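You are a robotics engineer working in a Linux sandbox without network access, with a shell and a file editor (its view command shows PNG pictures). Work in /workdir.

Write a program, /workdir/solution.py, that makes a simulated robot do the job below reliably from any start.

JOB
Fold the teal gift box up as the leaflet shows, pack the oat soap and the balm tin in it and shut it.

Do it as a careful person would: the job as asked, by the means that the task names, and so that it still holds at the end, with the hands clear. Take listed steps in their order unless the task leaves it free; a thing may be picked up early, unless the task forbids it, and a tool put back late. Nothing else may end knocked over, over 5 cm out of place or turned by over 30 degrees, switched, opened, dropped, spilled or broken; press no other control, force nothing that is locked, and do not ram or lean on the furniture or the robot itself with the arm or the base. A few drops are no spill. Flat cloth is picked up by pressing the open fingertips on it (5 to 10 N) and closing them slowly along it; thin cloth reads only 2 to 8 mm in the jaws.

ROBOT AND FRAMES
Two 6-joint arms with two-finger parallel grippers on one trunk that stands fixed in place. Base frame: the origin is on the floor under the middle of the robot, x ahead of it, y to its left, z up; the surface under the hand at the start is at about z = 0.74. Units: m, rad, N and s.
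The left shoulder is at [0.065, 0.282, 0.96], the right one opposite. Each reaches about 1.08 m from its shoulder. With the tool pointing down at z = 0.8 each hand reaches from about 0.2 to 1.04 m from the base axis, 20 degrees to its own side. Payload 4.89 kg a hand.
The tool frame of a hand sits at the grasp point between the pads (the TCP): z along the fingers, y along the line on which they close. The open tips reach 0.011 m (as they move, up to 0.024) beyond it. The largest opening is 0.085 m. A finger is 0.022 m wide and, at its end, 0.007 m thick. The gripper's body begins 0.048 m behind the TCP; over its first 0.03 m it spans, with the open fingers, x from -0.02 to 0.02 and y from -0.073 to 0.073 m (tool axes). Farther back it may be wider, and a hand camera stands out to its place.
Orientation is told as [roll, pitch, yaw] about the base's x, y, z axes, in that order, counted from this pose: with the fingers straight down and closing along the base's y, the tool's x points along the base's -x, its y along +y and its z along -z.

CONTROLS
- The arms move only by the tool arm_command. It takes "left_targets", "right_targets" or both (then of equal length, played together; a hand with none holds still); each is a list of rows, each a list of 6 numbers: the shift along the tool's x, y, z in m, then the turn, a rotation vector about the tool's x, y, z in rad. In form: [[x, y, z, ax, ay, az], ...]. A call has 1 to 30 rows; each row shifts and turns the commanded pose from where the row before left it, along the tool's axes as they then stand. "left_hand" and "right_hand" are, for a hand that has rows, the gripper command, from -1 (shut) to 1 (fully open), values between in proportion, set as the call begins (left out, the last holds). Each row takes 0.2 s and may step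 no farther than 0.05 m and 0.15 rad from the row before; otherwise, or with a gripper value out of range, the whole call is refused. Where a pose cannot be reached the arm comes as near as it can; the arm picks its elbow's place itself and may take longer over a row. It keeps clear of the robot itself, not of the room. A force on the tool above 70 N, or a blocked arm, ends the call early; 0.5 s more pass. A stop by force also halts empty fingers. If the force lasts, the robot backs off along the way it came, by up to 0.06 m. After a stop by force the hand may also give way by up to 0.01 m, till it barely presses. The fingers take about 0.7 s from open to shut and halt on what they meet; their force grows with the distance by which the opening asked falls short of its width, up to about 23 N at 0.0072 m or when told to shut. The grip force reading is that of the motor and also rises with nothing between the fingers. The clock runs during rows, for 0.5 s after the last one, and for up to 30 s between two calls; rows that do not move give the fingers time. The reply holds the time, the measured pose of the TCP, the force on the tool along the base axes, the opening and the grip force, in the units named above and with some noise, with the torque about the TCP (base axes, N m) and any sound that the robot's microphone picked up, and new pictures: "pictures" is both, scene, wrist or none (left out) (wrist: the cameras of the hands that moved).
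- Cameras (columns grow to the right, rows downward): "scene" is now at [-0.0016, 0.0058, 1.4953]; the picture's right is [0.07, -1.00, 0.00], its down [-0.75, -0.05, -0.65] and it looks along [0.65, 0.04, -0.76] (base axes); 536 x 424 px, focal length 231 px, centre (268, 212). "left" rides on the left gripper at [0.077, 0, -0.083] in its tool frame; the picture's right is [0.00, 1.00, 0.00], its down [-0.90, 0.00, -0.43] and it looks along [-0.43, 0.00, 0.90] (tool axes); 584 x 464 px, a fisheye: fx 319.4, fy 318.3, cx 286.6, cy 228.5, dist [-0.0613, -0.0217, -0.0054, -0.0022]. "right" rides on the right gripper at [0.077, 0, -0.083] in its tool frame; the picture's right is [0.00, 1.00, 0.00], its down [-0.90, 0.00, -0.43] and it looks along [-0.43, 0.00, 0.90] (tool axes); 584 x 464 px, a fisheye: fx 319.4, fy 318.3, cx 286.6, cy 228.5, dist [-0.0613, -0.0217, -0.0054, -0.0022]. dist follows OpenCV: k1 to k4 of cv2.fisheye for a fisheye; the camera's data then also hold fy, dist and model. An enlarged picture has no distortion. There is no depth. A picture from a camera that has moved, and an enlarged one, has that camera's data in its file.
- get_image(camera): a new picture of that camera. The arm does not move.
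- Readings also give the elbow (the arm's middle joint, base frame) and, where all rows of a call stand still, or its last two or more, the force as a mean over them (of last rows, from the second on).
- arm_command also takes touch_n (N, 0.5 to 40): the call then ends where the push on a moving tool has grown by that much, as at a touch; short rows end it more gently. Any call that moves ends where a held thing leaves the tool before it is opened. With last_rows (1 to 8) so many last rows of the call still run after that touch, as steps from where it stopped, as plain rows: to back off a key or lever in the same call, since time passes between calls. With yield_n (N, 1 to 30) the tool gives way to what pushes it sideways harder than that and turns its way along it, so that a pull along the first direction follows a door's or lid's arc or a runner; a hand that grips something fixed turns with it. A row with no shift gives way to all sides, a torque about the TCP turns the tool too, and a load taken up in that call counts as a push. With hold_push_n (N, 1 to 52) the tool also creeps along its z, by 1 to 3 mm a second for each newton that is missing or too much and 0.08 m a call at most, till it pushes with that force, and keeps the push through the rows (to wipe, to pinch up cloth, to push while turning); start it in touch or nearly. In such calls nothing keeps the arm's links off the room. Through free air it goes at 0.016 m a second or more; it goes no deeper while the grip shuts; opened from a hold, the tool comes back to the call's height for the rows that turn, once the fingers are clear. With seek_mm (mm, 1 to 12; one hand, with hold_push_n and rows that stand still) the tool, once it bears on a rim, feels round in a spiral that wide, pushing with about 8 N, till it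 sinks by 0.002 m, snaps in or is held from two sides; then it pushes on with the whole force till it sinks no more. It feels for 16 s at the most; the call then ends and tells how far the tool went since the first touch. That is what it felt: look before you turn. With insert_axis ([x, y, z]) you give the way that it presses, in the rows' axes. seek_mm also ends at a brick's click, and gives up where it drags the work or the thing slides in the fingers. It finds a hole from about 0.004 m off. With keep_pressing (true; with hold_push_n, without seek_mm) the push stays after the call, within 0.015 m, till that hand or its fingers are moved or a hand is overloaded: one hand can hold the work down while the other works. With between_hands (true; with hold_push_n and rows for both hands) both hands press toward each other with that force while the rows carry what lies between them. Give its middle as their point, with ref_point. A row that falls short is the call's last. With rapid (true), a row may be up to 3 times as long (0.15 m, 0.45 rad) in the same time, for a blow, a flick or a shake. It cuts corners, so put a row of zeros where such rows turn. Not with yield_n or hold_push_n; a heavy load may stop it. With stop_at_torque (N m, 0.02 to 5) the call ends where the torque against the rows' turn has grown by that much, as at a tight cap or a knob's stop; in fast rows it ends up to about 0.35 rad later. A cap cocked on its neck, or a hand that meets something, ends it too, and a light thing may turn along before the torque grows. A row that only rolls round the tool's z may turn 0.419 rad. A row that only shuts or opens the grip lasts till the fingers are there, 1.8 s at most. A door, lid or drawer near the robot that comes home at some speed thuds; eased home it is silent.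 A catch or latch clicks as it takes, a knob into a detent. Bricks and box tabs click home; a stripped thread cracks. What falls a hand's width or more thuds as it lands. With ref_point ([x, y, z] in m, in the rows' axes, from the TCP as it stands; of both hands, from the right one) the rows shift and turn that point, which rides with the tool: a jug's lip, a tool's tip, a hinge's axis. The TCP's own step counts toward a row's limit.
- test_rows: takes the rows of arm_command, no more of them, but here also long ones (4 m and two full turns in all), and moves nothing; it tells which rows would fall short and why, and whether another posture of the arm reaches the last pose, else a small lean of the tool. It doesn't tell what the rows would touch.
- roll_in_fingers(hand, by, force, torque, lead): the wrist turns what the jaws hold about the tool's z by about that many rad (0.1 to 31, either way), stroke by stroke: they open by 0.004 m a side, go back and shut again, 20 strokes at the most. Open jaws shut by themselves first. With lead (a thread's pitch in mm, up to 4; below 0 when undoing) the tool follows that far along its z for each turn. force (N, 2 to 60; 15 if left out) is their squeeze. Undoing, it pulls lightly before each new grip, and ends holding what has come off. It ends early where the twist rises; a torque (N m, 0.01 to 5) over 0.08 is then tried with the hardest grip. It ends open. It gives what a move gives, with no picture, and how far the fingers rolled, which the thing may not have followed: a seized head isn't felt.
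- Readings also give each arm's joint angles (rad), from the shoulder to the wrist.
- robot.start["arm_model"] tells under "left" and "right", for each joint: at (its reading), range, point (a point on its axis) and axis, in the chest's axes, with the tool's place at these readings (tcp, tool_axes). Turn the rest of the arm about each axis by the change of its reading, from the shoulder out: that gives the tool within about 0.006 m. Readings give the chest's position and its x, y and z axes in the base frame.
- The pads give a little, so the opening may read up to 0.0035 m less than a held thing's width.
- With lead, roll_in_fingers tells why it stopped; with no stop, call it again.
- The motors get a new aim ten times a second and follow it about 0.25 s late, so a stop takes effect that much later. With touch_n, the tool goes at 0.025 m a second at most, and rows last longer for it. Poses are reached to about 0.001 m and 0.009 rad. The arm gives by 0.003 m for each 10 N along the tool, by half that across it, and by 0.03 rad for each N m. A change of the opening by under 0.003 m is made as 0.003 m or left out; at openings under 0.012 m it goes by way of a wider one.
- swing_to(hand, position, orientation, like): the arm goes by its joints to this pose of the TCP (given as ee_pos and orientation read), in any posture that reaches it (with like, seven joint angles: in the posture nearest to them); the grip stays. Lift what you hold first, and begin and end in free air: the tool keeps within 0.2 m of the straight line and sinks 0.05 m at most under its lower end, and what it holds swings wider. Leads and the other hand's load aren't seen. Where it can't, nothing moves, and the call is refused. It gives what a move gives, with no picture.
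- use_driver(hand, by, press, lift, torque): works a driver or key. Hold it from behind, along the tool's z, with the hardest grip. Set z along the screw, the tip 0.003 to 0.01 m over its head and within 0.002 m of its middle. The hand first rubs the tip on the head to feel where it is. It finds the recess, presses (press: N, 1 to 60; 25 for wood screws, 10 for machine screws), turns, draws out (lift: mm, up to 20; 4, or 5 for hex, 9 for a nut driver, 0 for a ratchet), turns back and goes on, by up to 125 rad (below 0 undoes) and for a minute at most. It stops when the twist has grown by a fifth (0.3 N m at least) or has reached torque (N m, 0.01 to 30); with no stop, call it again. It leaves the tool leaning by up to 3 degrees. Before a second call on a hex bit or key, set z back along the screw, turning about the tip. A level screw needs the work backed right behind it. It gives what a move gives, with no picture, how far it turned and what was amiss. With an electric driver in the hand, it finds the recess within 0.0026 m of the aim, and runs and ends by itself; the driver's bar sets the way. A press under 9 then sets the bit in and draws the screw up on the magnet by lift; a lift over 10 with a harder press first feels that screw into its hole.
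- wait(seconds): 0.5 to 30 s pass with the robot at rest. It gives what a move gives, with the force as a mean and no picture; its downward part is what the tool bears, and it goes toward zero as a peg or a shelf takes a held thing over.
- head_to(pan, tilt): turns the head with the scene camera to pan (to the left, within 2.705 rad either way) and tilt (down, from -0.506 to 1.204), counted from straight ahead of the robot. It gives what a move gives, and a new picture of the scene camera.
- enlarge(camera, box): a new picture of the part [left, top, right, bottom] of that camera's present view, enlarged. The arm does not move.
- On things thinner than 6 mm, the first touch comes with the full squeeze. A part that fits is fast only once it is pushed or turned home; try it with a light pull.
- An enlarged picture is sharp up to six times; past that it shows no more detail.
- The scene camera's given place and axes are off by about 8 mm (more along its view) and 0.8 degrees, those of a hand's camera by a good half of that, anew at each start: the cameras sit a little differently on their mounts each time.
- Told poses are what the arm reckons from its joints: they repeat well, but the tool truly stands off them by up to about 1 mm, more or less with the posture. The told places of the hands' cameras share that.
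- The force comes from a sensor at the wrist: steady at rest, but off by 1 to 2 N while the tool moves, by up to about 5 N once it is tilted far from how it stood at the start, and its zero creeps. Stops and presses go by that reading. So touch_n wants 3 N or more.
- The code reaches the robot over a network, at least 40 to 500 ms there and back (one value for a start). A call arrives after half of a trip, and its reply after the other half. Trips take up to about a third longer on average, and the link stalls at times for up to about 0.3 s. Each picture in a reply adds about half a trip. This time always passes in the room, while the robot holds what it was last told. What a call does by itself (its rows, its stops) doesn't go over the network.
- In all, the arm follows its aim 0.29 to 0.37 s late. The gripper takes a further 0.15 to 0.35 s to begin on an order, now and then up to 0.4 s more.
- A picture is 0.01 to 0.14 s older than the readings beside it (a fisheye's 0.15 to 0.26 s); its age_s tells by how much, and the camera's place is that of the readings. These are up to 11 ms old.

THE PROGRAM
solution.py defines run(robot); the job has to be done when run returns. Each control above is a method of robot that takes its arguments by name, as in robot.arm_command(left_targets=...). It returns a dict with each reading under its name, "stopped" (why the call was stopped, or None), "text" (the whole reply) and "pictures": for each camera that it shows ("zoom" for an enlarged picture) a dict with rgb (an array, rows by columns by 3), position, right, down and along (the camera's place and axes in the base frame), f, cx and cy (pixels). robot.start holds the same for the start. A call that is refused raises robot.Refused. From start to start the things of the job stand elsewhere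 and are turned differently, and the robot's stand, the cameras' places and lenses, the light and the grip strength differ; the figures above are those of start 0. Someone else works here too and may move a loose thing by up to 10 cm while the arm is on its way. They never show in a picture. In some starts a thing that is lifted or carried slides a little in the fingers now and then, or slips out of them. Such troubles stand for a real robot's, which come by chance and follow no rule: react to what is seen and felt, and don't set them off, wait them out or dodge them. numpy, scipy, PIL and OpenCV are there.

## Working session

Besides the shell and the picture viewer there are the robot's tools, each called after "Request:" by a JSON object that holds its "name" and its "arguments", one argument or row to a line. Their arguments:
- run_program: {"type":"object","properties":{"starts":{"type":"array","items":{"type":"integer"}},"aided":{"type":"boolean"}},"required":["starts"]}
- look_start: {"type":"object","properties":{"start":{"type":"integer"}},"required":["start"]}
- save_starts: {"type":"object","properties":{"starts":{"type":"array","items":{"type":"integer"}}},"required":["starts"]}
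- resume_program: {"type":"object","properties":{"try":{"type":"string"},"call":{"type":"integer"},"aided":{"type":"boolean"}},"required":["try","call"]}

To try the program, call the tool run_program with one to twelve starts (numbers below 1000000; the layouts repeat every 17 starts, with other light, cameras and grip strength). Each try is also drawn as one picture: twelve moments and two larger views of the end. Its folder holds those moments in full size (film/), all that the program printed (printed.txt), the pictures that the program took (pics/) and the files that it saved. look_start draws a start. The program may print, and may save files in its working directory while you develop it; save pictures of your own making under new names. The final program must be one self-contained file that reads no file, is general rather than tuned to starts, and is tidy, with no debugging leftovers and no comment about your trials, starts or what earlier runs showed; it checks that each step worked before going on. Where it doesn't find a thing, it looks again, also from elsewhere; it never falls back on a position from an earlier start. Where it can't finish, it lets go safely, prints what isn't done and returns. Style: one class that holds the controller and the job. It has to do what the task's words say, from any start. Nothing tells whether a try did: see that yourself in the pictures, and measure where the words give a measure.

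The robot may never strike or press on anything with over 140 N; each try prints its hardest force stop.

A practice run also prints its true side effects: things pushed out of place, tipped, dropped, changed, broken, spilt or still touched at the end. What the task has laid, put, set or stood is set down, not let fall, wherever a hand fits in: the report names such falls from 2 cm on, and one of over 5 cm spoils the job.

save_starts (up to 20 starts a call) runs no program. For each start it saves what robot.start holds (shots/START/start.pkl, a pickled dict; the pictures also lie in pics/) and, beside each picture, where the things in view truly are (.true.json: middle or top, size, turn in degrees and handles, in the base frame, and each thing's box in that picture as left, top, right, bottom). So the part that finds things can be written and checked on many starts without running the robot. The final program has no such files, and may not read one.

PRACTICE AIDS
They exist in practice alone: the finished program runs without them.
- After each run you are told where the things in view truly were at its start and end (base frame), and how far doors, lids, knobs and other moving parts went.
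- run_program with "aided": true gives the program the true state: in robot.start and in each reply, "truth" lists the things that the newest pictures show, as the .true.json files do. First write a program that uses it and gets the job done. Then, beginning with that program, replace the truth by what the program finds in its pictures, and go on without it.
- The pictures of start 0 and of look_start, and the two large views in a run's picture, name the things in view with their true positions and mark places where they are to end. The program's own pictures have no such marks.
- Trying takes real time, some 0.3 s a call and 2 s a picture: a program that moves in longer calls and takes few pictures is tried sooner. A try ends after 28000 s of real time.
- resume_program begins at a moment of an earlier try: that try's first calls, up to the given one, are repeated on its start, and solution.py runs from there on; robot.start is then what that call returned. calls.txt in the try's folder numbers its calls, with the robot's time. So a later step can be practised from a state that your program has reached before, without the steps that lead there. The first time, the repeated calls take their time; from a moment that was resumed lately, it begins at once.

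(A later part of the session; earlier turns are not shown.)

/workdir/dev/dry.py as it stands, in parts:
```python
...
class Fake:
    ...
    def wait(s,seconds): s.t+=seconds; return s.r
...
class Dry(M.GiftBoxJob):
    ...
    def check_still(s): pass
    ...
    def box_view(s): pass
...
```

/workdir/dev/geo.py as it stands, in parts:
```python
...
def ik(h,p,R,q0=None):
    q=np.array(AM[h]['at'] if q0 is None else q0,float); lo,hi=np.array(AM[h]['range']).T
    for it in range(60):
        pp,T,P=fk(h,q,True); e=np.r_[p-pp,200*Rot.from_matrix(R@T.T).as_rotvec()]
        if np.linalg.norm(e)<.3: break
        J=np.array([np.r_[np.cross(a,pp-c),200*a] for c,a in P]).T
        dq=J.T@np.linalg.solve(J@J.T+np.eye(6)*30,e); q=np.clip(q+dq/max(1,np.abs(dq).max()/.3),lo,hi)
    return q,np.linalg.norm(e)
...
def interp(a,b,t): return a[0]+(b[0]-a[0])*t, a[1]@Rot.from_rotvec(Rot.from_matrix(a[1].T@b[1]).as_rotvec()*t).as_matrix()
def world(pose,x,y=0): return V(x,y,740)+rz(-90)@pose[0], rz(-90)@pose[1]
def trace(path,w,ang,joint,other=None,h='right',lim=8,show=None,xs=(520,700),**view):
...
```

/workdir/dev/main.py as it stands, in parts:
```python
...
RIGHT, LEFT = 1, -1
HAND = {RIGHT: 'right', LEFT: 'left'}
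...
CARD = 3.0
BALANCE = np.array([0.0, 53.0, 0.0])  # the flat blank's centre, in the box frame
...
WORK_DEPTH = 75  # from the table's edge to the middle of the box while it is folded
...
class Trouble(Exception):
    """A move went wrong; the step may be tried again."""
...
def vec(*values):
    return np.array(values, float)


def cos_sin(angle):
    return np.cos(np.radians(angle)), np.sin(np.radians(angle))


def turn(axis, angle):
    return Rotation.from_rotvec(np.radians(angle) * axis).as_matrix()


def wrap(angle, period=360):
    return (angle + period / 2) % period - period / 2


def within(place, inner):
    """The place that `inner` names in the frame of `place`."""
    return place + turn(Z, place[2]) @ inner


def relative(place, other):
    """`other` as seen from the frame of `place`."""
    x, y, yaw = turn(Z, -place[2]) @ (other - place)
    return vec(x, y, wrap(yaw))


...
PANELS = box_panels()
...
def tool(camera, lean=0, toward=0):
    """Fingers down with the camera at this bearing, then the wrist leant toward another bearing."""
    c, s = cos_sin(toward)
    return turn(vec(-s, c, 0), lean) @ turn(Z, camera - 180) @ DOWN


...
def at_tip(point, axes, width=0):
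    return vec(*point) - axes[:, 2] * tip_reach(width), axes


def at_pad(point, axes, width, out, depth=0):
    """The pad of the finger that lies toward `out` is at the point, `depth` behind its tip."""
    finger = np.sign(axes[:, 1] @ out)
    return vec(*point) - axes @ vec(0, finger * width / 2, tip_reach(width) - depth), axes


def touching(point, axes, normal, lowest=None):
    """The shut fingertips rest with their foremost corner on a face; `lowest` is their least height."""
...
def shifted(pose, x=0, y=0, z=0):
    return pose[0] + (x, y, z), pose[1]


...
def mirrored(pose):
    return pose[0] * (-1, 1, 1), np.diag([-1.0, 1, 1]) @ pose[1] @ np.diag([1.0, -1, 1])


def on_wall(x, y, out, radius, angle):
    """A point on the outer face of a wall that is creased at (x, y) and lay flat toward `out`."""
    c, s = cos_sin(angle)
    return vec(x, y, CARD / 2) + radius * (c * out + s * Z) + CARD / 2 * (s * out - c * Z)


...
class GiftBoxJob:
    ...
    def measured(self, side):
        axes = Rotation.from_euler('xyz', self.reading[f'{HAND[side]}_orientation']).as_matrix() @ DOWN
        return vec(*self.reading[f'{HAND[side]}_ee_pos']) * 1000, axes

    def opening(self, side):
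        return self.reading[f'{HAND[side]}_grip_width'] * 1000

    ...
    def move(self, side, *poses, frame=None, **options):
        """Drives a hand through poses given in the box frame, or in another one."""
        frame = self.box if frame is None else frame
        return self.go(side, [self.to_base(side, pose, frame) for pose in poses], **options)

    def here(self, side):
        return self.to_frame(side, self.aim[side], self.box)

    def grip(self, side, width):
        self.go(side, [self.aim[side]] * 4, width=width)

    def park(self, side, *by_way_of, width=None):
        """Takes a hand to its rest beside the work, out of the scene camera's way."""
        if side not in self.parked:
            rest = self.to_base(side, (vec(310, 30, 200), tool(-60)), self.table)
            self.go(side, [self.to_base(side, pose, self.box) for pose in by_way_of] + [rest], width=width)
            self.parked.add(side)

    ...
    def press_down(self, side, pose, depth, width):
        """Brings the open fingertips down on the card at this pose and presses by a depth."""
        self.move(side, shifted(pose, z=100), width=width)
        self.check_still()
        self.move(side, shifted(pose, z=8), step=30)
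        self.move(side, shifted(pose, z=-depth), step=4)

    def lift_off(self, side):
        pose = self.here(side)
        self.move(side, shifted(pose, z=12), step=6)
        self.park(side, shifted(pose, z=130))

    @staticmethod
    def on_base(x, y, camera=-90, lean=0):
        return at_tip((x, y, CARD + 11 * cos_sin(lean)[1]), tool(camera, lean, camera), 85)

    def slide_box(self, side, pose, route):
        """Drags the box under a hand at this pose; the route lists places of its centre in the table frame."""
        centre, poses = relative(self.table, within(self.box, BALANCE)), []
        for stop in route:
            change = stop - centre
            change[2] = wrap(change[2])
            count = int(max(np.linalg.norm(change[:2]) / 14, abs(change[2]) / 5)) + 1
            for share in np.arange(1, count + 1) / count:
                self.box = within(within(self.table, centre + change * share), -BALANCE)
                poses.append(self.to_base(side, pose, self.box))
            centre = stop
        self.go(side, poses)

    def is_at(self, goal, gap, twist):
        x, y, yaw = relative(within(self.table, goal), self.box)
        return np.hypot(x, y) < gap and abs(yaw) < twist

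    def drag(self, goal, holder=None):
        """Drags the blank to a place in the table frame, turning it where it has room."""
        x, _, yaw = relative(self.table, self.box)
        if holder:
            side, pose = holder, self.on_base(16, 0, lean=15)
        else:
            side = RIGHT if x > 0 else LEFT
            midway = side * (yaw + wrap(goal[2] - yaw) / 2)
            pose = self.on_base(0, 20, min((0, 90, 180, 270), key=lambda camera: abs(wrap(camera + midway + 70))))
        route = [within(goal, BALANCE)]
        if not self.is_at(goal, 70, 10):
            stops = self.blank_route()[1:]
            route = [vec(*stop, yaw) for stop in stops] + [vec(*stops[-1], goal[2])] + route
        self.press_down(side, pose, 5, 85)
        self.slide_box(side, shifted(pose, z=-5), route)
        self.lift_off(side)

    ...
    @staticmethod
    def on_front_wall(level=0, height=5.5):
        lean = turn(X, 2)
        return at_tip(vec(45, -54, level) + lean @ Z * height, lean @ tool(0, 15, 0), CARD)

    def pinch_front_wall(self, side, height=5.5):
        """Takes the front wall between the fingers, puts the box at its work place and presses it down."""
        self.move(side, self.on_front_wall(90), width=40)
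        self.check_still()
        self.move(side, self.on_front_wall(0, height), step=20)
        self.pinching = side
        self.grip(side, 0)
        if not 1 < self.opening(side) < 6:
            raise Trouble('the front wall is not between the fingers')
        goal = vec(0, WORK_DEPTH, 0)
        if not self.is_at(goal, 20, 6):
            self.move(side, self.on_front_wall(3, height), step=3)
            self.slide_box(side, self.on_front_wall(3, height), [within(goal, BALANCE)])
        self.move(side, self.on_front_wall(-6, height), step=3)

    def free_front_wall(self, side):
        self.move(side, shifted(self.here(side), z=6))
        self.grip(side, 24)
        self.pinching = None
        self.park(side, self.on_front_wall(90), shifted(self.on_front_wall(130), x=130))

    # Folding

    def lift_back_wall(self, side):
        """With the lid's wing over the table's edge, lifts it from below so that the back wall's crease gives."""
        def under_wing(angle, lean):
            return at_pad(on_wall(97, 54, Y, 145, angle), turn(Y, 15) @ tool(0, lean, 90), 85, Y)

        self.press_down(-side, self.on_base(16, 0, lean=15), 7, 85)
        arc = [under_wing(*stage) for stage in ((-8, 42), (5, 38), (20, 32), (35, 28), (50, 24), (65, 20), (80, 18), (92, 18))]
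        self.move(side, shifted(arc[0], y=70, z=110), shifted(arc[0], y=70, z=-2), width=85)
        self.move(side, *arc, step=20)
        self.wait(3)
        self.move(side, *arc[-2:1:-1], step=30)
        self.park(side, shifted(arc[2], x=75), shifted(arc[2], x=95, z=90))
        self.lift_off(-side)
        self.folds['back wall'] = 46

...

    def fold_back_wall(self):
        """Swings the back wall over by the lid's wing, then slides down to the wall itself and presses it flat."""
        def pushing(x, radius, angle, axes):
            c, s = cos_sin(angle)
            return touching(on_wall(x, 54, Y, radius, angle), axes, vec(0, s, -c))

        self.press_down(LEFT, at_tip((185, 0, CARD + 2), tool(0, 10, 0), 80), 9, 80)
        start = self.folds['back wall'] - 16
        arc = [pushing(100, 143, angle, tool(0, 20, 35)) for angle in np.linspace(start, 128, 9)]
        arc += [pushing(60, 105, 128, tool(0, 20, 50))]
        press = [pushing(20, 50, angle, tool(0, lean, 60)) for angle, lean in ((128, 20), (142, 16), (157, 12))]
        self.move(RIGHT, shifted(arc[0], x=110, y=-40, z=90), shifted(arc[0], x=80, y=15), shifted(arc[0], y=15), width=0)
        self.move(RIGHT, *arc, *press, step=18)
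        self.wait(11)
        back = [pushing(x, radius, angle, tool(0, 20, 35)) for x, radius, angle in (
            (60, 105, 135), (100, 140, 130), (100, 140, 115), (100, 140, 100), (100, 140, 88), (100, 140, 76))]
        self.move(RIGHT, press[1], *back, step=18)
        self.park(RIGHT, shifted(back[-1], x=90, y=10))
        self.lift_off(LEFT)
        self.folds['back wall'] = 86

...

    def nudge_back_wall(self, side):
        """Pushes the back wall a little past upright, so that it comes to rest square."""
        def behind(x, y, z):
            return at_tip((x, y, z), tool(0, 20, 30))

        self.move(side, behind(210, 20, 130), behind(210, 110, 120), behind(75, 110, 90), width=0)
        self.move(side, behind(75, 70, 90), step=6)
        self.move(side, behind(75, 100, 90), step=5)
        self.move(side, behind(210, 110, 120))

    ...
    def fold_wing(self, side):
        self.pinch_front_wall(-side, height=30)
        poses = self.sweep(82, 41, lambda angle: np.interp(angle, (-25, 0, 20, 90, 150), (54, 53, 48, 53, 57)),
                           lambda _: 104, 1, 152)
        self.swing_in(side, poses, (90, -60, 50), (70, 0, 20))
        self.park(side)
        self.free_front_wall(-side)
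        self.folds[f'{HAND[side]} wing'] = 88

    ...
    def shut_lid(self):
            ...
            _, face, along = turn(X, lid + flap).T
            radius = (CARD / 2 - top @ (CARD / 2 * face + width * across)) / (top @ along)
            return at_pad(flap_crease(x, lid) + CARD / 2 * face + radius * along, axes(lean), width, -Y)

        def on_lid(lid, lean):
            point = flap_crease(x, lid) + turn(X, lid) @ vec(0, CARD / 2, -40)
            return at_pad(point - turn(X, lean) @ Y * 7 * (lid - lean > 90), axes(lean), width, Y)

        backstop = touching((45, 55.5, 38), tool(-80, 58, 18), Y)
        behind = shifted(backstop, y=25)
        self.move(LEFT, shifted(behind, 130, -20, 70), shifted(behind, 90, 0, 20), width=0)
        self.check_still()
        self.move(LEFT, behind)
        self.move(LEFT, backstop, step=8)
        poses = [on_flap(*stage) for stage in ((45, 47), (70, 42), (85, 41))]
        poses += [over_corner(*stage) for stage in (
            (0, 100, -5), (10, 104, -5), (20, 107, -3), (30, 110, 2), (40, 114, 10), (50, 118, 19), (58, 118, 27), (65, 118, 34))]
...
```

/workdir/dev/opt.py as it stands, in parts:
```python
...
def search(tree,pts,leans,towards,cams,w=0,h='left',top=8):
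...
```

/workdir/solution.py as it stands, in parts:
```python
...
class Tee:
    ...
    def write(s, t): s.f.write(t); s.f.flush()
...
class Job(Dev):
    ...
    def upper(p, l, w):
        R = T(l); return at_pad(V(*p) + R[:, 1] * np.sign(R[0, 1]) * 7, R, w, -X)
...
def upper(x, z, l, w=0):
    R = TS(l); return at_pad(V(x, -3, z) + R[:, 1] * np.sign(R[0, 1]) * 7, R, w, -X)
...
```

```bash
cd /workdir/dev; cat > t4.py <<'E'
import geo, numpy as np
from main import *
def uw(angle, lean): return at_pad(on_wall(97, 54, Y, 145, angle), turn(Y, 15) @ tool(0, lean, 90), 85, Y)
_n=geo.near
geo.near=lambda *a:' '.join(t for t in _n(*a).split() if not(t.startswith('l.') and (':LIW' in t or 'table' in t)))
arc=[uw(*s) for s in ((-8, 42), (5, 38), (20, 32), (35, 28), (50, 24), (65, 20), (80, 18), (92, 18))]
print('lift'); geo.trace([shifted(arc[0],y=70,z=-2)]+arc,85,{'BW':0},'BW',(mirrored(GiftBoxJob.on_base(35,0,lean=15)),85),lim=8,xs=(500,))
def pushing(x, radius, angle, axes):
    c, s = cos_sin(angle); return touching(on_wall(x, 54, Y, radius, angle), axes, vec(0, s, -c))
def wingpush(a): return pushing(100,143,a,tool(0,20,np.interp(a,(45,110),(0,35))))
arc=[wingpush(a) for a in np.linspace(33,128,9)]+[pushing(60,105,128,tool(0,20,50))]+[pushing(20, 50, angle, tool(0, lean, 60)) for angle, lean in ((128, 20), (142, 16), (157, 12))]
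print('over'); geo.trace([shifted(arc[0],x=80,y=15),shifted(arc[0],y=15)]+arc,0,{'BW':45,'FW':85},'BW',(mirrored(at_tip((185, 0, 5), tool(0, 10, 0), 80)),80),lim=8,xs=(505,700))
for cam,lean,tw in ((-80,58,18),(-72,58,18),(-65,58,18),(-65,58,25),(-58,55,25)):
    p=touching((45,55.5,38),tool(cam,lean,tw),Y); q,e=geo.ik('left',*geo.world(mirrored(p),700))
    print(cam,lean,tw,_n({'l':(p,0)},{'BW':90,'FW':90,'ROW':90,'RWT':82,'RIW':97,'RBE':90,'RFE':90,'RLW':88},12),round(e))
E
python3 t4.py | cut -c1-220
```

```text
lift
0 0 r.pad-:table=-30 r.back-:table=-27 r.knuck-:table=-13 r.coup-:table=-12  q7=-1.6
1 0 r.pad-:table=-28 r.pad-:RLW=1 r.back-:table=-25 r.knuck-:table=-11 r.coup-:table=-10  q7=-1.6
2 11 r.pad-:table=6 r.pad-:lid=8 r.pad-:RLW=0 r.back-:RLW=8  q7=-1.6
3 25 r.pad-:lid=8 r.pad-:RLW=1  q7=-1.6
4 38 r.pad-:lid=6 r.pad-:RLW=0 r.back-:RLW=8  q7=-1.5
5 52 r.pad-:lid=5 r.pad-:RLW=0 r.back-:RLW=8  q7=-1.5
6 66 r.pad-:lid=5 r.pad-:RLW=1  q7=-1.5
7 81 r.pad-:lid=5 r.pad-:RLW=2  q7=-1.4
8 92 r.pad-:lid=4 r.pad-:RLW=-0  q7=-1.4
over
0 45   q7=-1.6
1 45   q7=-1.4
2 45 r.knuck+:RLW=4 r.coup+:RLW=3  q7=-1.4
3 49 r.pad+:RLW=5 r.back+:RLW=1  q7=-1.4
4 59 r.pad+:RLW=5 r.back+:RLW=-0  q7=-1.4
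5 70 r.pad+:RLW=6 r.back+:RLW=1  q7=-1.4
6 81 r.pad+:RLW=7 r.back+:RLW=1  q7=-1.4
7 93 r.pad+:lid=8 r.pad+:RLW=6 r.back+:RLW=2  q7=-1.4
8 105 r.pad+:lid=7 r.pad+:RLW=4 r.back+:RLW=2  q7=-1.4
9 117 r.pad+:lid=6 r.pad+:RLW=2 r.back+:lid=7 r.back+:RLW=2 r.pad-:RLW=8  q7=-1.4
10 128 r.pad+:lid=4 r.pad+:RLW=0 r.back+:lid=6 r.back+:RLW=2 r.pad-:RLW=5  q7=-1.4
11 128 r.pad+:lid=-0 r.back+:lid=2 r.pad-:lid=4  q7=-1.3
12 128 r.pad+:BW=-0 r.back+:BW=3 r.back+:lid=6 r.pad-:BW=4  q7=-1.2
13 142 r.pad+:BW=-0 r.back+:BW=4 r.back+:lid=7 r.pad-:BW=3  q7=-1.2
14 157 r.pad+:BW=-0 r.back+:BW=6 r.back+:lid=7 r.pad-:BW=2  q7=-1.2
-80 58 18 l.pad+:BW=-0 l.pad+:lid=10 l.back+:BW=5 l.back+:lid=10 l.knuck+:BW=6 l.knuck+:lid=5 l.knuck+:RBE=10 l.knuck+:ROW=10 l.knuck+:RLW=9 l.coup+:lid=9 l.pad-:BW=0 l.back-:BW=6 l.knuck-:BW=6 l.knuck-:lid=8 l.knuck-:RB
-72 58 18 l.pad+:BW=-0 l.pad+:lid=11 l.back+:BW=4 l.back+:lid=11 l.knuck+:BW=5 l.knuck+:lid=5 l.knuck+:RBE=10 l.knuck+:ROW=10 l.knuck+:RLW=8 l.coup+:lid=6 l.coup+:RLW=11 l.pad-:BW=1 l.back-:BW=7 l.knuck-:BW=7 l.knuck-:li
-65 58 18 l.pad+:BW=-0 l.pad+:lid=12 l.back+:BW=3 l.back+:lid=11 l.knuck+:BW=4 l.knuck+:lid=3 l.knuck+:RBE=10 l.knuck+:ROW=10 l.knuck+:RWT=12 l.knuck+:RIW=11 l.knuck+:RLW=7 l.coup+:lid=4 l.coup+:RLW=6 l.pad-:BW=2 l.back-
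-65 58 25 l.pad+:BW=-0 l.back+:BW=4 l.knuck+:BW=8 l.knuck+:lid=8 l.knuck+:RLW=12 l.coup+:lid=9 l.pad-:BW=2 l.back-:BW=9 l.knuck-:BW=12 0
-58 55 25 l.pad+:BW=0 l.back+:BW=3 l.knuck+:BW=7 l.knuck+:lid=6 l.knuck+:RLW=11 l.coup+:lid=6 l.coup+:RLW=10 l.pad-:BW=2 l.back-:BW=10 0
```

```bash
cd /workdir/dev; cat > ed.py <<'E'
def edit(*pairs, path='/workdir/dev/main.py'):
    s=open(path).read()
    for a,b in zip(pairs[::2],pairs[1::2]):
        assert s.count(a)==1,(s.count(a),a[:80])
        s=s.replace(a,b)
    open(path,'w').write(s)
def method(name,text,path='/workdir/dev/main.py'):
    import re
    s=open(path).read()
    m=re.search(r'(    @staticmethod\n)?    def '+name+r'\(.*?\n(?=\n    (def |@|# )|\n\ndef )',s,re.S); assert m,name
    s=s[:m.start()]+(text.strip('\n')+'\n' if text else '')+s[m.end()+(0 if text else 1):]
    open(path,'w').write(s)
E
python3 - <<'E'
from ed import *
edit("side, pose = holder, self.on_base(16, 0, lean=15)","side, pose = holder, self.on_base(25, 0, lean=15)",
"self.press_down(-side, self.on_base(16, 0, lean=15), 7, 85)","self.press_down(-side, self.on_base(35, 0, lean=15), 7, 85)",
"tool(-80, 58, 18)","tool(-80, 58, 22)",
'''    def on_front_wall(level=0, height=5.5):
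        lean = turn(X, 2)
        return at_tip(vec(45, -54, level) + lean @ Z * height, lean @ tool(0, 15, 0), CARD)
''','''    def on_front_wall(level=0, x=45, height=5.5):
        lean = turn(X, 2)
        return at_tip(vec(x, -54, level) + lean @ Z * height, lean @ tool(0, 15, 0), CARD)
''',"self.pinch_front_wall(-side, height=30)","self.pinch_front_wall(-side, x=25, height=28)")
method('pinch_front_wall','''
    def pinch_front_wall(self, side, **where):
        """Takes the front wall between the fingers, puts the box at its work place and presses it down."""
        pose = self.on_front_wall(**where)
        self.move(side, shifted(pose, 120, -20, 110), shifted(pose, z=85), width=40)
        self.check_still()
        self.move(side, pose, step=20)
        self.pinching = side
        self.grip(side, 0)
        if not 1 < self.opening(side) < 6:
            raise Trouble('the front wall is not between the fingers')
        goal = vec(0, WORK_DEPTH, 0)
        if not self.is_at(goal, 20, 6):
            self.move(side, shifted(pose, z=3), step=3)
            self.slide_box(side, shifted(pose, z=3), [within(goal, BALANCE)])
        self.move(side, shifted(pose, z=-6), step=3)
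''')
method('free_front_wall','''
    def free_front_wall(self, side):
        pose = shifted(self.here(side), z=6)
        self.move(side, pose)
        self.grip(side, 24)
        self.pinching = None
        self.park(side, shifted(pose, z=85), shifted(pose, 130, -20, 120))
''')
method('fold_back_wall','''
    @staticmethod
    def behind_wall(angle, x=100, radius=143):
        """The shut fingers push the back wall at this angle, by the lid's wing unless told otherwise."""
        c, s = cos_sin(angle)
        axes = tool(0, np.interp(angle, (128, 157), (20, 12)), np.interp(angle, (45, 110, 128), (0, 35, 55)))
        return touching(on_wall(x, 54, Y, radius, angle), axes, vec(0, s, -c))

    def reach_behind_wing(self, side, pose):
        self.move(side, shifted(pose, 110, -40, 60), shifted(pose, 80, 12), shifted(pose, y=12), width=0)

    def fold_back_wall(self):
        """Swings the back wall over by the lid's wing, then slides down to the wall itself and presses it far over."""
        self.press_down(LEFT, at_tip((185, 0, CARD + 2), tool(0, 10, 0), 80), 9, 80)
        over = [self.behind_wall(angle) for angle in np.linspace(self.folds['back wall'] - 12, 128, 9)]
        press = [self.behind_wall(128, 60, 105)] + [self.behind_wall(angle, 20, 50) for angle in (128, 142, 157)]
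        back = [press[2], self.behind_wall(135, 60, 105)] + [self.behind_wall(angle) for angle in (130, 115, 100, 88, 76)]
        self.reach_behind_wing(RIGHT, over[0])
        self.move(RIGHT, *over, *press, step=18)
        self.wait(11)
        self.move(RIGHT, *back, step=18)
        self.park(RIGHT, shifted(back[-1], 90, 10))
        self.lift_off(LEFT)
        self.folds['back wall'] = 86
''')
method('nudge_back_wall','''
    def nudge_back_wall(self, side):
        """Pushes the back wall a little past upright, so that it comes to rest square."""
        arc = [self.behind_wall(angle) for angle in (74, 84, 94, 104)]
        self.reach_behind_wing(side, arc[0])
        self.move(side, *arc, step=12)
        self.move(side, *arc[-2::-1], step=8)
        self.move(side, shifted(arc[0], 110, 10))
''')
E
cat > wrap.py <<'E'


# ---------------- dev wrapper
import json, sys, time
def _f(v, n=0): return '(' + ','.join(f'{x:.{n}f}' for x in v) + ')'
def _short(n):
    m = {'front wall': 'FW', 'back wall': 'BW', 'flap': 'TF', 'lid': 'lid', 'base': 'base'}
    if n in m: return m[n]
    a = n.split(); return a[0][0].upper() + ('LW' if a[1] == 'wing' else (a[1][0] + a[2][0]).upper())
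class Dev(GiftBoxJob):
    TRUST = False; FILM = (); FULL = False
    def __init__(s, robot):
        s.n = 0; s.truth = {}; s.seen = set(); s.out = open('log.txt', 'w'); s.data = open('data.jsonl', 'w'); s.said = set()
        super().__init__(robot); s.note(robot.start)
    def log(s, *a): print(f'[{s.n} {s.reading["clock"]:.0f}s]', *a, file=s.out, flush=True)
    def note(s, r):
        if r.get('truth'):
            s.seen = {t['name'] for t in r['truth']}; s.truth.update({t['name']: t for t in r['truth']})
        for k, v in r.items():
            if not k.startswith(('left', 'right', 'chest', 'head', 'truth', 'text', 'pictures', 'clock', 'stopped', 'arm_model', 'hardest', 'stops so')) and 'times;' not in k:
                s.log('!', k, str(v)[:100])
    def call(s, control, **k):
        s.n += 1; r = super().call(control, **k); s.note(r); return r
    def go(s, side, poses, **k):
        fr = sys._getframe(1)
        while fr.f_code.co_name in ('move', 'park', 'grip', 'go'): fr = fr.f_back
        try: return super().go(side, poses, **k)
        finally:
            p, R = s.measured(side); fm = s.box if s.box is not None else s.table; B = turn(Z, fm[2])
            s.log(f'{fr.f_code.co_name}:{fr.f_lineno}', HAND[side][0].upper(), _f(B.T @ (p - vec(*fm[:2], s.height))), 'err', _f(B.T @ (p - poses[-1][0]), 1), 'F', _f(B.T @ vec(*s.reading[HAND[side] + '_contact_force'])), f'w{s.opening(side):.1f}', str(s.reading['stopped'] or '')[:90])
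            if fr.f_code.co_name in s.FILM:
                s.box_view(); s.log('   film', s.true_text())
    def true_state(s):
        b = s.truth.get('teal gift box')
        if not b: return None
        place = vec(b['centre'][0] * 1000, b['centre'][1] * 1000, b['yaw'])
        for k in ('inner wall', 'outer wall'):
            l, r = (f'teal gift box {h} {k}' for h in ('left', 'right'))
            if l in s.seen and r in s.seen and (k == 'outer wall' or abs(s.truth[l]['now']) + abs(s.truth[r]['now']) < 2):
                v = vec(*s.truth[r]['pivot']) - s.truth[l]['pivot']; place[2] = np.degrees(np.arctan2(v[1], v[0])); break
        folds = {}
        for n in PANELS:
            t = 'teal gift box ' + n.replace('wing', 'lid wing').replace('flap', 'tuck flap')
            if t in s.seen: folds[n] = s.truth[t]['now']
        return place, folds
    def true_text(s):
        t = s.true_state()
        return '' if not t else _f(relative(s.box, t[0]), 1) + f" t{s.truth['teal gift box']['tilt']} " + ' '.join(f'{_short(n)}={a:.0f}' for n, a in t[1].items() if abs(a) > 2.5)
    def state(s):
        return dict(n=s.n, box=s.box.tolist(), folds=s.folds, table=s.table.tolist(), height=s.height, err={k: v.tolist() for k, v in s.camera_error.items()},
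                    items={k: v.tolist() for k, v in s.items.items()}, aim={k: [v[0].tolist(), v[1].tolist()] for k, v in s.aim.items()}, parked=list(s.parked),
                    scene={k: np.array(v).tolist() for k, v in s.scene.items() if k != 'rgb'})
    def restore(s, d):
        s.n = d['n']; s.box = vec(*d['box']); s.folds = d['folds']; s.table = vec(*d['table']); s.height = d['height']; s.camera_error = {k: vec(*v) for k, v in d['err'].items()}
        s.items = {k: vec(*v) for k, v in d['items'].items()}; s.aim = {int(k): (vec(*v[0]), np.array(v[1])) for k, v in d['aim'].items()}; s.parked = set(d['parked'])
        s.scene = dict(d['scene'], rgb=np.zeros((424, 536, 3)))
    def survey(s, *creases):
        before = s.state(); t0 = time.process_time()
        try: super().survey(*creases)
        except Unfinished:
            s.log('SURVEY FAILED')
            if not (s.TRUST and s.true_state()): raise
        finally:
            t = s.true_state()
            text = ' '.join(f'{_short(n)}={a:.0f}' + (f'/{t[1][n]:.0f}' if t and n in t[1] else '') for n, a in s.folds.items() if a or t and abs(t[1].get(n, 0)) > 4)
            s.log('SURVEY', _f(relative(s.table, s.box), 1), _f(relative(t[0], s.box), 1) if t else '', text, f'agree {s.last_agreement:.0f} cpu {time.process_time() - t0:.1f}')
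            if s.TRUST and t and s.camera_error['scene'].any():
                d = relative(t[0], s.box)
                if np.hypot(*d[:2]) > 3 or abs(d[2]) > 1.2: s.box = t[0]
                s.folds.update({n: (a if abs(a) > 6 else 0.0) for n, a in t[1].items() if abs(a - s.folds[n]) > 4})
            print(json.dumps(dict(kind='survey', before=before, creases=creases, after=s.state(), true=t and [t[0].tolist(), t[1]])), file=s.data, flush=True)
    last_agreement = 0
    def agreement(s, shot, reach=3):
        a = super().agreement(shot, reach)
        if reach == 3: s.last_agreement = a
        return a
    def best_match(s, *a):
        r = super().best_match(*a); s.score = r[0]; return r
    def spot(s, item, shot, centre, reach):
        ok = super().spot(item, shot, centre, reach); t = s.truth.get(item) if item in s.seen else None
        tp = t and vec(t['centre'][0] * 1000, t['centre'][1] * 1000, t['yaw'])
        s.log('SPOT', item, shot['camera'], f'{s.score:.2f}', _f(s.items[item]) if ok else '-', 'err ' + _f((s.items[item] - tp)[:2], 1) + f' {wrap(s.items[item][2] - tp[2], 180):.0f}' if ok and t else '')
        print(json.dumps(dict(kind='spot', n=s.n, item=item, camera=shot['camera'], centre=list(centre), reach=reach, height=s.height, err=s.camera_error[shot['camera']].tolist(), true=t and tp.tolist())), file=s.data, flush=True)
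        return ok
    def feel_table(s):
        super().feel_table(); s.log('TABLE', _f(s.table, 1), f'{s.height:.1f}')
    def calibrate(s):
        try: super().calibrate()
        finally: s.log('CALIB', *(k + _f(v, 1) for k, v in s.camera_error.items()), s.true_text())
    def recover(s, trouble):
        s.log('TROUBLE', trouble); super().recover(trouble)
E
cat > mk.py <<'E'
"""mk.py 'code' [run call]: main + wrapper + a run() whose body is the code (j = job); 'final' copies main.py"""
import sys,glob,json
main=open('/workdir/dev/main.py').read()
if sys.argv[1]=='final': open('/workdir/solution.py','w').write(main); sys.exit()
pre=''
if len(sys.argv)>2:
    run=glob.glob(f'/workdir/runs/{sys.argv[2]}*')[0]
    S=[d['after'] for d in map(json.loads,open(run+'/data.jsonl')) if d['kind']=='survey']
    st=[d for d in S if d['n']==int(sys.argv[3])][-1]
    pre=f"    robot.start.setdefault('pictures', {{}}).setdefault('scene', None)\n    for k in ('left_ee_pos', 'right_ee_pos', 'left_orientation', 'right_orientation'): robot.start.setdefault(k, [0, 0, 0])\n    robot.start.setdefault('clock', 0)\n    j = Dev(robot); j.restore({st!r})\n"
else: pre='    j = Dev(robot)\n'
open('/workdir/solution.py','w').write(main+open('/workdir/dev/wrap.py').read()+'\n\ndef run(robot):\n'+pre+''.join('    '+l+'\n' for l in sys.argv[1].split('\n')))
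E
python3 dry.py 4 620 ik; python3 dry.py 16 430 fold_wing pinch_front_wall nudge_back_wall reach_behind_wing | grep -v "f:FW\|knuck:FW"; python3 mk.py 'j.TRUST=True; j.get_ready(); j.raise_walls()'
```

```text
The box is folded, packed and shut.
calls 217 time 619
lift_back_wall:783 L other=13
swing_in:850 R other=16
swing_in:850 L other=17
The box is folded, packed and shut.
calls 218 time 624
pinch_front_wall:755 L f:base=2 f:table=3
pinch_front_wall:755 R f:base=3 f:table=4
pinch_front_wall:755 R f:base=3 f:table=4
nudge_back_wall:871 L f:LLW=-1 f:lid=3
nudge_back_wall:872 L f:LLW=-1 f:lid=4
pinch_front_wall:755 L body:LIW=6 f:base=2 f:table=3
```

Request:
{"name": "run_program", "arguments": {
  "starts": [4,16],
  "aided": true
}}

```text
start 4: the program crashed; ended at 128 s after 72 calls; force stops 0; side effects: none; picture: runs/043_start4/film.png
truly, at the start (base frame, m): teal gift box middle [0.794, 0.013, 0.741], turned 46.0 degrees; oat soap middle [0.821, 0.349, 0.749], turned -71.0 degrees; teal gift box inside top [0.791, 0.015, 0.743], turned 46.0 degrees; balm tin middle [0.705, -0.275, 0.749], turned -135.0 degrees; teal gift box right lid wing middle [0.746, 0.207, 0.741], turned to 0.0 degrees (shut 90.0, open 0.0); teal gift box tuck flap middle [0.616, 0.187, 0.741], turned to -0.0 degrees (shut 90.0, open 0.0); teal gift box lid middle [0.673, 0.131, 0.741], turned to -0.0 degrees (shut 90.0, open 0.0); teal gift box right back ear middle [0.813, 0.153, 0.741], turned to 0.0 degrees (shut 90.0, open 0.0); teal gift box back wall middle [0.733, 0.073, 0.741], turned to -0.0 degrees (shut 90.0, open 0.0); teal gift box left front ear middle [0.774, -0.127, 0.741], turned to -0.0 degrees (shut 90.0, open 0.0); teal gift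 box left inner wall middle [0.658, -0.126, 0.741], turned to 0.0 degrees (shut 90.0, open 0.0); teal gift box right outer wall middle [0.881, 0.102, 0.741], turned to -0.0 degrees (shut 90.0, open 0.0); teal gift box right wall top middle [0.906, 0.127, 0.741], turned to 0.0 degrees (shut 90.0, open 0.0); teal gift box left lid wing middle [0.599, 0.056, 0.741], turned to 0.0 degrees (shut 90.0, open 0.0); teal gift box right inner wall middle [0.93, 0.151, 0.741], turned to 0.0 degrees (shut 90.0, open 0.0); teal gift box left wall top middle [0.682, -0.101, 0.741], turned to 0.0 degrees (shut 90.0, open 0.0)
truly, at the end (base frame, m): teal gift box middle [0.755, -0.039, 0.741], turned 42.0 degrees; oat soap middle [0.821, 0.349, 0.749], turned -71.0 degrees; teal gift box inside top [0.752, -0.036, 0.743], turned 42.0 degrees; balm tin middle [0.721, -0.38, 0.749], turned -135.0 degrees; teal gift box left front ear middle [0.726, -0.178, 0.742], turned to 0.0 degrees (shut 90.0, open 0.0); teal gift box left inner wall middle [0.61, -0.168, 0.742], turned to -0.0 degrees (shut 90.0, open 0.0); teal gift box right lid wing middle [0.721, 0.158, 0.742], turned to 0.0 degrees (shut 90.0, open 0.0); teal gift box left wall top middle [0.636, -0.145, 0.742], turned to -0.0 degrees (shut 90.0, open 0.0); teal gift box tuck flap middle [0.589, 0.147, 0.742], turned to 0.0 degrees (shut 90.0, open 0.0); teal gift box left outer wall middle [0.662, -0.122, 0.742], turned to 0.0 degrees (shut 90.0, open 0.0); teal gift box lid middle [0.643, 0.088, 0.741], turned to -0.0 degrees (shut 90.0, open 0.0); teal gift box right back ear middle [0.784, 0.099, 0.742], turned to 0.0 degrees (shut 90.0, open 0.0); teal gift box front wall middle [0.812, -0.103, 0.742], turned to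 0.0 degrees (shut 90.0, open 0.0); teal gift box left back ear middle [0.614, -0.052, 0.742], turned to 0.0 degrees (shut 90.0, open 0.0); teal gift box back wall middle [0.698, 0.025, 0.741], turned to -0.0 degrees (shut 90.0, open 0.0); teal gift box left lid wing middle [0.564, 0.018, 0.741], turned to 0.0 degrees (shut 90.0, open 0.0)
truly, parts that move: teal gift box right lid wing turns from 90 (shut) to 0 (open) degrees: 0 at the start, 0 to 0 on the way, 0 at the end; teal gift box tuck flap turns from 90 (shut) to 0 (open) degrees: -0 at the start, -0 to -0 on the way, 0 at the end; teal gift box lid turns from 90 (shut) to 0 (open) degrees: -0 at the start, -0 to -0 on the way, -0 at the end; teal gift box right back ear turns from 90 (shut) to 0 (open) degrees: 0 at the start, 0 to 0 on the way, 0 at the end; teal gift box back wall turns from 90 (shut) to 0 (open) degrees: -0 at the start, -0 to -0 on the way, -0 at the end; teal gift box left front ear turns from 90 (shut) to 0 (open) degrees: -0 at the start, -0 to -0 on the way, 0 at the end; teal gift box left inner wall turns from 90 (shut) to 0 (open) degrees: 0 at the start, 0 to 0 on the way, -0 at the end; teal gift box right outer wall turns from 90 (shut) to 0 (open) degrees: -0 at the start, -0 to -0 on the way, 0 at the end
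Traceback (most recent call last):
  File "solution.py", line 1214, in run
    j.TRUST=True; j.get_ready(); j.raise_walls()
                  ~~~~~~~~~~~^^
  File "solution.py", line 1062, in get_ready
    self.bring(vec(-side * BALANCE[1], 105, -side * 90), gap=25)
    ~~~~~~~~~~^^^^^^^^^^^^^^^^^^^^^^^^^^^^^^^^^^^^^^^^^^^^^^^^^^
  File "solution.py", line 743, in bring
    self.attempt('moving the blank', lambda: self.drag(goal, holder), lambda: self.is_at(goal, gap, 3))
    ~~~~~~~~~~~~^^^^^^^^^^^^^^^^^^^^^^^^^^^^^^^^^^^^^^^^^^^^^^^^^^^^^^^^^^^^^^^^^^^^^^^^^^^^^^^^^^^^^^^
  File "solution.py", line 1049, in attempt
    raise Unfinished(f'{what} failed')
<run_path>.Unfinished: moving the blank failed

start 16: the program crashed; ended at 152 s after 91 calls; force stops 0; side effects: none; picture: runs/043_start16/film.png
truly, at the start (base frame, m): teal gift box middle [0.628, -0.134, 0.741], turned -57.0 degrees; oat soap middle [0.576, 0.099, 0.749], turned -44.0 degrees; teal gift box inside top [0.632, -0.132, 0.743], turned -57.0 degrees; balm tin middle [0.637, -0.394, 0.749], turned 87.0 degrees; teal gift box left back ear middle [0.637, 0.007, 0.741], turned to 0.0 degrees (shut 90.0, open 0.0); teal gift box left inner wall middle [0.523, 0.029, 0.741], turned to 0.0 degrees (shut 90.0, open 0.0); teal gift box left wall top middle [0.541, 0.0, 0.741], turned to 0.0 degrees (shut 90.0, open 0.0); teal gift box left lid wing middle [0.713, 0.047, 0.741], turned to 0.0 degrees (shut 90.0, open 0.0); teal gift box left outer wall middle [0.56, -0.029, 0.741], turned to -0.0 degrees (shut 90.0, open 0.0); teal gift box back wall middle [0.7, -0.087, 0.741], turned to -0.0 degrees (shut 90.0, open 0.0); teal gift box left front ear middle [0.496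, -0.084, 0.741], turned to -0.0 degrees (shut 90.0, open 0.0); teal gift box lid middle [0.77, -0.042, 0.741], turned to -0.0 degrees (shut 90.0, open 0.0); teal gift box tuck flap middle [0.838, 0.002, 0.741], turned to -0.0 degrees (shut 90.0, open 0.0); teal gift box right front ear middle [0.62, -0.275, 0.741], turned to -0.0 degrees (shut 90.0, open 0.0); teal gift box front wall middle [0.557, -0.18, 0.741], turned to 0.0 degrees (shut 90.0, open 0.0); teal gift box right wall top middle [0.715, -0.268, 0.741], turned to 0.0 degrees (shut 90.0, open 0.0)
truly, at the end (base frame, m): teal gift box middle [0.515, -0.065, 0.742], turned -50.0 degrees; oat soap middle [0.516, 0.147, 0.749], turned -20.0 degrees; teal gift box inside top [0.519, -0.063, 0.743], turned -50.0 degrees; balm tin middle [0.673, -0.459, 0.749], turned 84.0 degrees; teal gift box right front ear middle [0.524, -0.206, 0.742], turned to 0.1 degrees (shut 90.0, open 0.0); teal gift box front wall middle [0.45, -0.12, 0.742], turned to 0.0 degrees (shut 90.0, open 0.0); teal gift box right wall top middle [0.618, -0.188, 0.742], turned to 0.0 degrees (shut 90.0, open 0.0); teal gift box right outer wall middle [0.595, -0.161, 0.742], turned to 0.0 degrees (shut 90.0, open 0.0); teal gift box right inner wall middle [0.64, -0.214, 0.742], turned to 0.0 degrees (shut 90.0, open 0.0); teal gift box left lid wing middle [0.579, 0.124, 0.742], turned to 0.2 degrees (shut 90.0, open 0.0); teal gift box left inner wall middle [0.391, 0.084, 0.742], turned to 0.0 degrees (shut 90.0, open 0.0); teal gift box left back ear middle [0.507, 0.076, 0.742], turned to 0.4 degrees (shut 90.0, open 0.0); teal gift box left wall top middle [0.413, 0.058, 0.742], turned to 0.0 degrees (shut 90.0, open 0.0); teal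 gift box left outer wall middle [0.436, 0.031, 0.742], turned to 0.0 degrees (shut 90.0, open 0.0); teal gift box right back ear middle [0.653, -0.099, 0.742], turned to 0.1 degrees (shut 90.0, open 0.0); teal gift box left front ear middle [0.378, -0.031, 0.742], turned to 0.0 degrees (shut 90.0, open 0.0)
truly, parts that move: teal gift box left back ear turns from 90 (shut) to 0 (open) degrees: 0 at the start, 0 to 0.4 on the way, 0.4 at the end; teal gift box left inner wall turns from 90 (shut) to 0 (open) degrees: 0 at the start, 0 to 0 on the way, 0 at the end; teal gift box left wall top turns from 90 (shut) to 0 (open) degrees: 0 at the start, 0 to 0 on the way, 0 at the end; teal gift box left lid wing turns from 90 (shut) to 0 (open) degrees: 0 at the start, 0 to 0.2 on the way, 0.2 at the end; teal gift box left outer wall turns from 90 (shut) to 0 (open) degrees: -0 at the start, -0 to -0 on the way, 0 at the end; teal gift box back wall turns from 90 (shut) to 0 (open) degrees: -0 at the start, -0 to -0 on the way, -0 at the end; teal gift box left front ear turns from 90 (shut) to 0 (open) degrees: -0 at the start, -0 to -0 on the way, 0 at the end; teal gift box lid turns from 90 (shut) to 0 (open) degrees: -0 at the start, -0 to -0 on the way, 0 at the end
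Traceback (most recent call last):
  File "solution.py", line 1214, in run
    j.TRUST=True; j.get_ready(); j.raise_walls()
                  ~~~~~~~~~~~^^
  File "solution.py", line 1062, in get_ready
    self.bring(vec(-side * BALANCE[1], 105, -side * 90), gap=25)
    ~~~~~~~~~~^^^^^^^^^^^^^^^^^^^^^^^^^^^^^^^^^^^^^^^^^^^^^^^^^^
  File "solution.py", line 743, in bring
    self.attempt('moving the blank', lambda: self.drag(goal, holder), lambda: self.is_at(goal, gap, 3))
    ~~~~~~~~~~~~^^^^^^^^^^^^^^^^^^^^^^^^^^^^^^^^^^^^^^^^^^^^^^^^^^^^^^^^^^^^^^^^^^^^^^^^^^^^^^^^^^^^^^^
  File "solution.py", line 1049, in attempt
    raise Unfinished(f'{what} failed')
<run_path>.Unfinished: moving the blank failed
```

```bash
cd /workdir/runs; cut -c1-170 043_start4/log.txt | sed -n '1,48p'; grep -h "SPOT\|SURVEY\|TABLE\|TROUBLE" 043_start16/log.txt | cut -c1-170
```

```text
[2 1s] SPOT oat soap scene 0.79 (838,359,108) err (17.0,10.0) -1
[2 1s] SPOT balm tin scene 0.86 (715,-281,0) err (10.0,-6.0) -45
[3 5s] feel:569 L (-380,-60,49) err (0.0,-0.2,0.4) F (-0,0,0) w0.0 
[4 8s] feel:569 L (-380,-60,14) err (0.1,-0.5,0.1) F (-0,1,0) w0.0 
[5 18s] feel:569 L (-380,169,14) err (0.2,-180.7,-0.3) F (-1,-1,-0) w0.0 stopped in row 7 (left hand): the force on the tool changed by as much as was asked; the c
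[6 20s] feel:569 L (-381,196,35) err (-0.6,-0.3,0.7) F (-0,1,1) w0.0 
[7 22s] feel:569 L (-380,196,24) err (-0.3,-0.5,9.7) F (0,0,1) w0.0 stopped in row 1 (left hand): the force on the tool changed by as much as was asked; the c
[8 24s] feel:569 L (-380,196,195) err (-0.4,-0.2,0.6) F (-0,1,-0) w0.0 
[9 26s] feel:569 R (380,110,49) err (0.0,-0.0,-0.1) F (1,0,1) w0.0 
[10 29s] feel:569 R (380,110,14) err (-0.2,-0.4,0.2) F (1,0,1) w0.0 
[11 32s] feel:569 R (380,170,14) err (0.4,-180.4,-0.3) F (0,-2,0) w0.0 stopped in row 2 (right hand): the force on the tool changed by as much as was asked; the 
[12 34s] feel:569 R (379,196,34) err (-1.0,-0.2,0.3) F (0,1,0) w0.0 
[13 36s] feel:569 R (379,197,24) err (-0.8,0.1,10.0) F (0,0,2) w0.0 stopped in row 1 (right hand): the force on the tool changed by as much as was asked; the 
[14 38s] feel:569 R (380,197,194) err (0.2,0.1,-0.3) F (-0,0,1) w0.0 
[14 38s] TABLE (630.5,-0.3,-90.0) 739.8
[15 40s] look_round:595 R (311,30,200) err (0.7,-0.4,0.3) F (0,0,1) w0.0 
[16 41s] look_round:595 L (-310,30,200) err (-0.1,0.1,-0.0) F (-1,1,0) w0.0 
[18 41s] SURVEY (-15.1,179.1,135.3) (12.2,-9.8,-0.3)  agree 7 cpu 0.1
[19 44s] take:638 R (-281,-137,118) err (-0.7,0.2,0.6) F (-1,0,0) w82.0 
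[21 45s] ! taken 
[21 45s] SPOT balm tin right 0.86 (701,-278,0) err (-4.0,-3.0) -45
[22 47s] take:643 R (-289,-125,68) err (-0.1,-0.6,0.5) F (-0,0,2) w82.0 
[23 50s] take:644 R (-289,-125,28) err (-0.6,-0.4,0.9) F (1,-0,1) w82.0 
[24 52s] take:645 R (-289,-125,28) err (-0.6,-0.3,1.0) F (0,-0,1) w47.9 
[25 55s] set_aside:678 R (-350,-208,37) err (0.2,-0.2,0.4) F (-1,0,1) w47.9 
[26 56s] set_aside:679 R (-351,-207,28) err (-0.0,0.1,0.9) F (-1,1,1) w47.9 
[27 58s] set_aside:680 R (-351,-207,28) err (-0.0,0.1,0.9) F (-1,0,0) w74.8 
[28 60s] set_aside:682 R (-351,-207,118) err (-0.2,0.5,0.7) F (-1,-1,0) w74.8 
[30 61s] ! taken 
[30 61s] SPOT balm tin right 0.86 (714,-382,0) err (-7.4,-2.3) -45
[31 63s] set_aside:684 R (-337,-122,201) err (-0.6,0.6,0.6) F (-0,-0,-0) w74.8 
[32 63s] SURVEY (-16.6,177.7,135.8) (12.3,-7.7,0.2)  agree 24 cpu 0.1
[33 67s] press_down:693 L (1,20,115) err (1.4,-0.5,0.9) F (1,-0,1) w85.1 
[35 69s] press_down:695 L (2,20,23) err (1.9,-0.4,1.3) F (1,0,0) w85.1 
[36 70s] press_down:696 L (2,19,14) err (1.9,-0.7,4.9) F (-0,2,7) w85.7 
[37 75s] slide_box:718 L (3,20,13) err (3.1,0.2,4.8) F (2,0,6) w85.7 
[38 76s] lift_off:700 L (2,20,22) err (2.2,0.5,1.1) F (0,0,0) w85.1 
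[39 80s] lift_off:701 L (-75,364,200) err (0.3,1.4,0.2) F (1,0,0) w85.1 
[42 80s] SURVEY (21.0,150.8,134.8) (11.5,-7.2,0.8)  agree 30 cpu 0.2
[43 84s] press_down:693 R (-0,21,114) err (-0.4,0.6,0.8) F (-0,-0,1) w85.1 
[45 86s] press_down:695 R (0,20,23) err (0.2,0.1,1.3) F (-0,-0,0) w85.1 
[46 88s] press_down:696 R (0,20,14) err (0.1,0.0,5.0) F (-3,0,9) w85.7 
[47 91s] slide_box:718 R (0,20,13) err (0.4,0.5,4.5) F (2,-1,7) w86.5 
[48 92s] lift_off:700 R (-1,19,21) err (-0.7,-0.5,0.7) F (-0,-1,1) w85.1 
[49 96s] lift_off:701 R (-76,-258,200) err (-0.7,-0.8,0.4) F (-0,-0,2) w85.1 
[52 96s] SURVEY (32.5,140.4,133.5) (11.0,-7.1,0.5)  agree 32 cpu 0.2
[53 99s] press_down:693 R (0,21,114) err (0.0,0.8,0.1) F (-0,-0,-0) w85.1 
[55 102s] press_down:695 R (-0,20,23) err (-0.0,0.2,1.0) F (-1,-0,1) w85.1 
[2 1s] SPOT oat soap scene 0.70 (646,-395,14) err (70.0,-494.0) 58
[2 1s] SPOT balm tin scene 0.88 (643,-394,0) err (6.0,0.0) -87
[14 30s] TABLE (429.9,0.1,-90.0) 740.2
[18 33s] SURVEY (130.8,198.2,32.8) (-2.7,1.8,-0.2)  agree 137 cpu 0.1
[21 37s] SPOT oat soap right 0.73 (642,-395,26) err (66.0,-494.0) 70
[30 52s] SPOT oat soap right 0.73 (536,-460,26) err (-40.1,-559.0) 70
[34 58s] SPOT balm tin right 0.80 (535,-463,0) err (4.0,-4.0) -85
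[37 62s] SPOT balm tin right 0.91 (534,-462,0) err (3.0,-3.0) -85
[46 77s] SPOT balm tin right 0.91 (675,-462,0) err (1.9,-2.9) -84
[48 80s] SURVEY (130.9,198.2,32.8) (-2.6,1.8,-0.2)  agree 131 cpu 0.1
[61 99s] SURVEY (83.0,119.4,36.4) (0.5,2.5,0.0)  agree 138 cpu 0.4
[71 118s] SURVEY (67.8,94.4,35.5) (-2.4,2.1,-0.3)  agree 150 cpu 0.2
[81 134s] SURVEY (63.9,90.7,37.5) (0.7,2.7,-0.1)  agree 153 cpu 0.2
[91 150s] SURVEY (64.0,87.7,39.8) (0.9,2.7,-0.1)  agree 150 cpu 0.2
```

```bash
cd /workdir/runs; grep -l "dragged" */printed.txt */log.txt 2>/dev/null | head; grep -h -B1 -A1 "dragged" */printed.txt | cut -c1-150 | head -40; grep "slide_box\|press_down:696" 043_start16/log.txt | cut -c1-120
```

```text
024_start13/printed.txt
[11] pressed: L(-85,54,27) F(-1,-1,7) w0 R(85,47,27) F(-0,-2,10) w0   
[12] dragged: L(-148,-49,27) F(2,2,7) w0 R(21,-69,27) F(2,1,7) w0   
[14] drag: L(-85,53,124) F(0,-0,-0) w0 R(85,47,125) F(-1,-0,0) w0    |(3,19,2) y-92 t0
[52 86s] press_down:696 R (-0,20,14) err (-0.0,0.3,5.4) F (-0,-4,11) w85.7 
[54 94s] slide_box:718 R (-1,22,14) err (-1.0,2.1,5.3) F (-2,2,9) w85.7 
[65 108s] press_down:696 R (0,19,14) err (0.2,-0.7,5.4) F (1,-3,9) w85.7 
[66 114s] slide_box:718 R (-2,20,14) err (-1.8,0.0,4.9) F (-2,-1,8) w85.7 
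[75 125s] press_down:696 R (-0,19,14) err (-0.3,-1.4,5.1) F (0,-2,9) w85.7 
[76 130s] slide_box:718 R (-2,21,14) err (-2.0,0.5,5.2) F (-4,-1,14) w85.7 
[85 142s] press_down:696 R (-1,18,14) err (-0.7,-1.8,5.1) F (-0,-3,8) w85.7 
[86 146s] slide_box:718 R (-3,21,14) err (-3.1,0.5,5.2) F (-3,1,7) w85.7 
```

```bash
cd /workdir/dev; cat > x1.txt <<'E'
j.scene = j.call('head_to', pan=0, tilt=.87)['pictures']['scene']
j.table = vec(540, 0, -90)
for side in HAND: j.park(side)
way = 1
for tag, axes, w, depth, step in (('shut 3.5/14', tool(-90), 0, 3.5, 14), ('shut 1.5/14', tool(-90), 0, 1.5, 14), ('shut 8/14', tool(-90), 0, 8, 14), ('shut 3.5/40', tool(-90), 0, 3.5, 40), ('shut 3.5/4', tool(-90), 0, 3.5, 4),
        ('open85 5/14', tool(-90), 85, 5, 14), ('open40 3.5/14', tool(-90), 40, 3.5, 14), ('leanY', tool(-90, 15, -90), 0, 3.5 - 2.8, 14), ('leanX', tool(-90, 15, 0), 0, 3.5 - 1.8, 14), ('open85 2/14', tool(-90), 85, 2, 14)):
    j.call('get_image', camera='scene'); j.box = j.true_state()[0]
    pose = at_tip((0, 35, 3 - depth), axes, w)
    j.move(1, shifted(pose, z=40), width=w); j.move(1, shifted(pose, z=depth + 5)); j.move(1, pose, step=4); F = j.reading['right_contact_force']
    j.move(1, shifted(pose, x=80 * way), step=step); G = j.reading['right_contact_force']; j.move(1, shifted(pose, x=80 * way, z=40)); j.call('get_image', camera='scene')
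    print(tag, _f(F), _f(G), j.true_text()); way = -way
E
python3 mk.py "$(cat x1.txt)"
```

```text
(no output)
```

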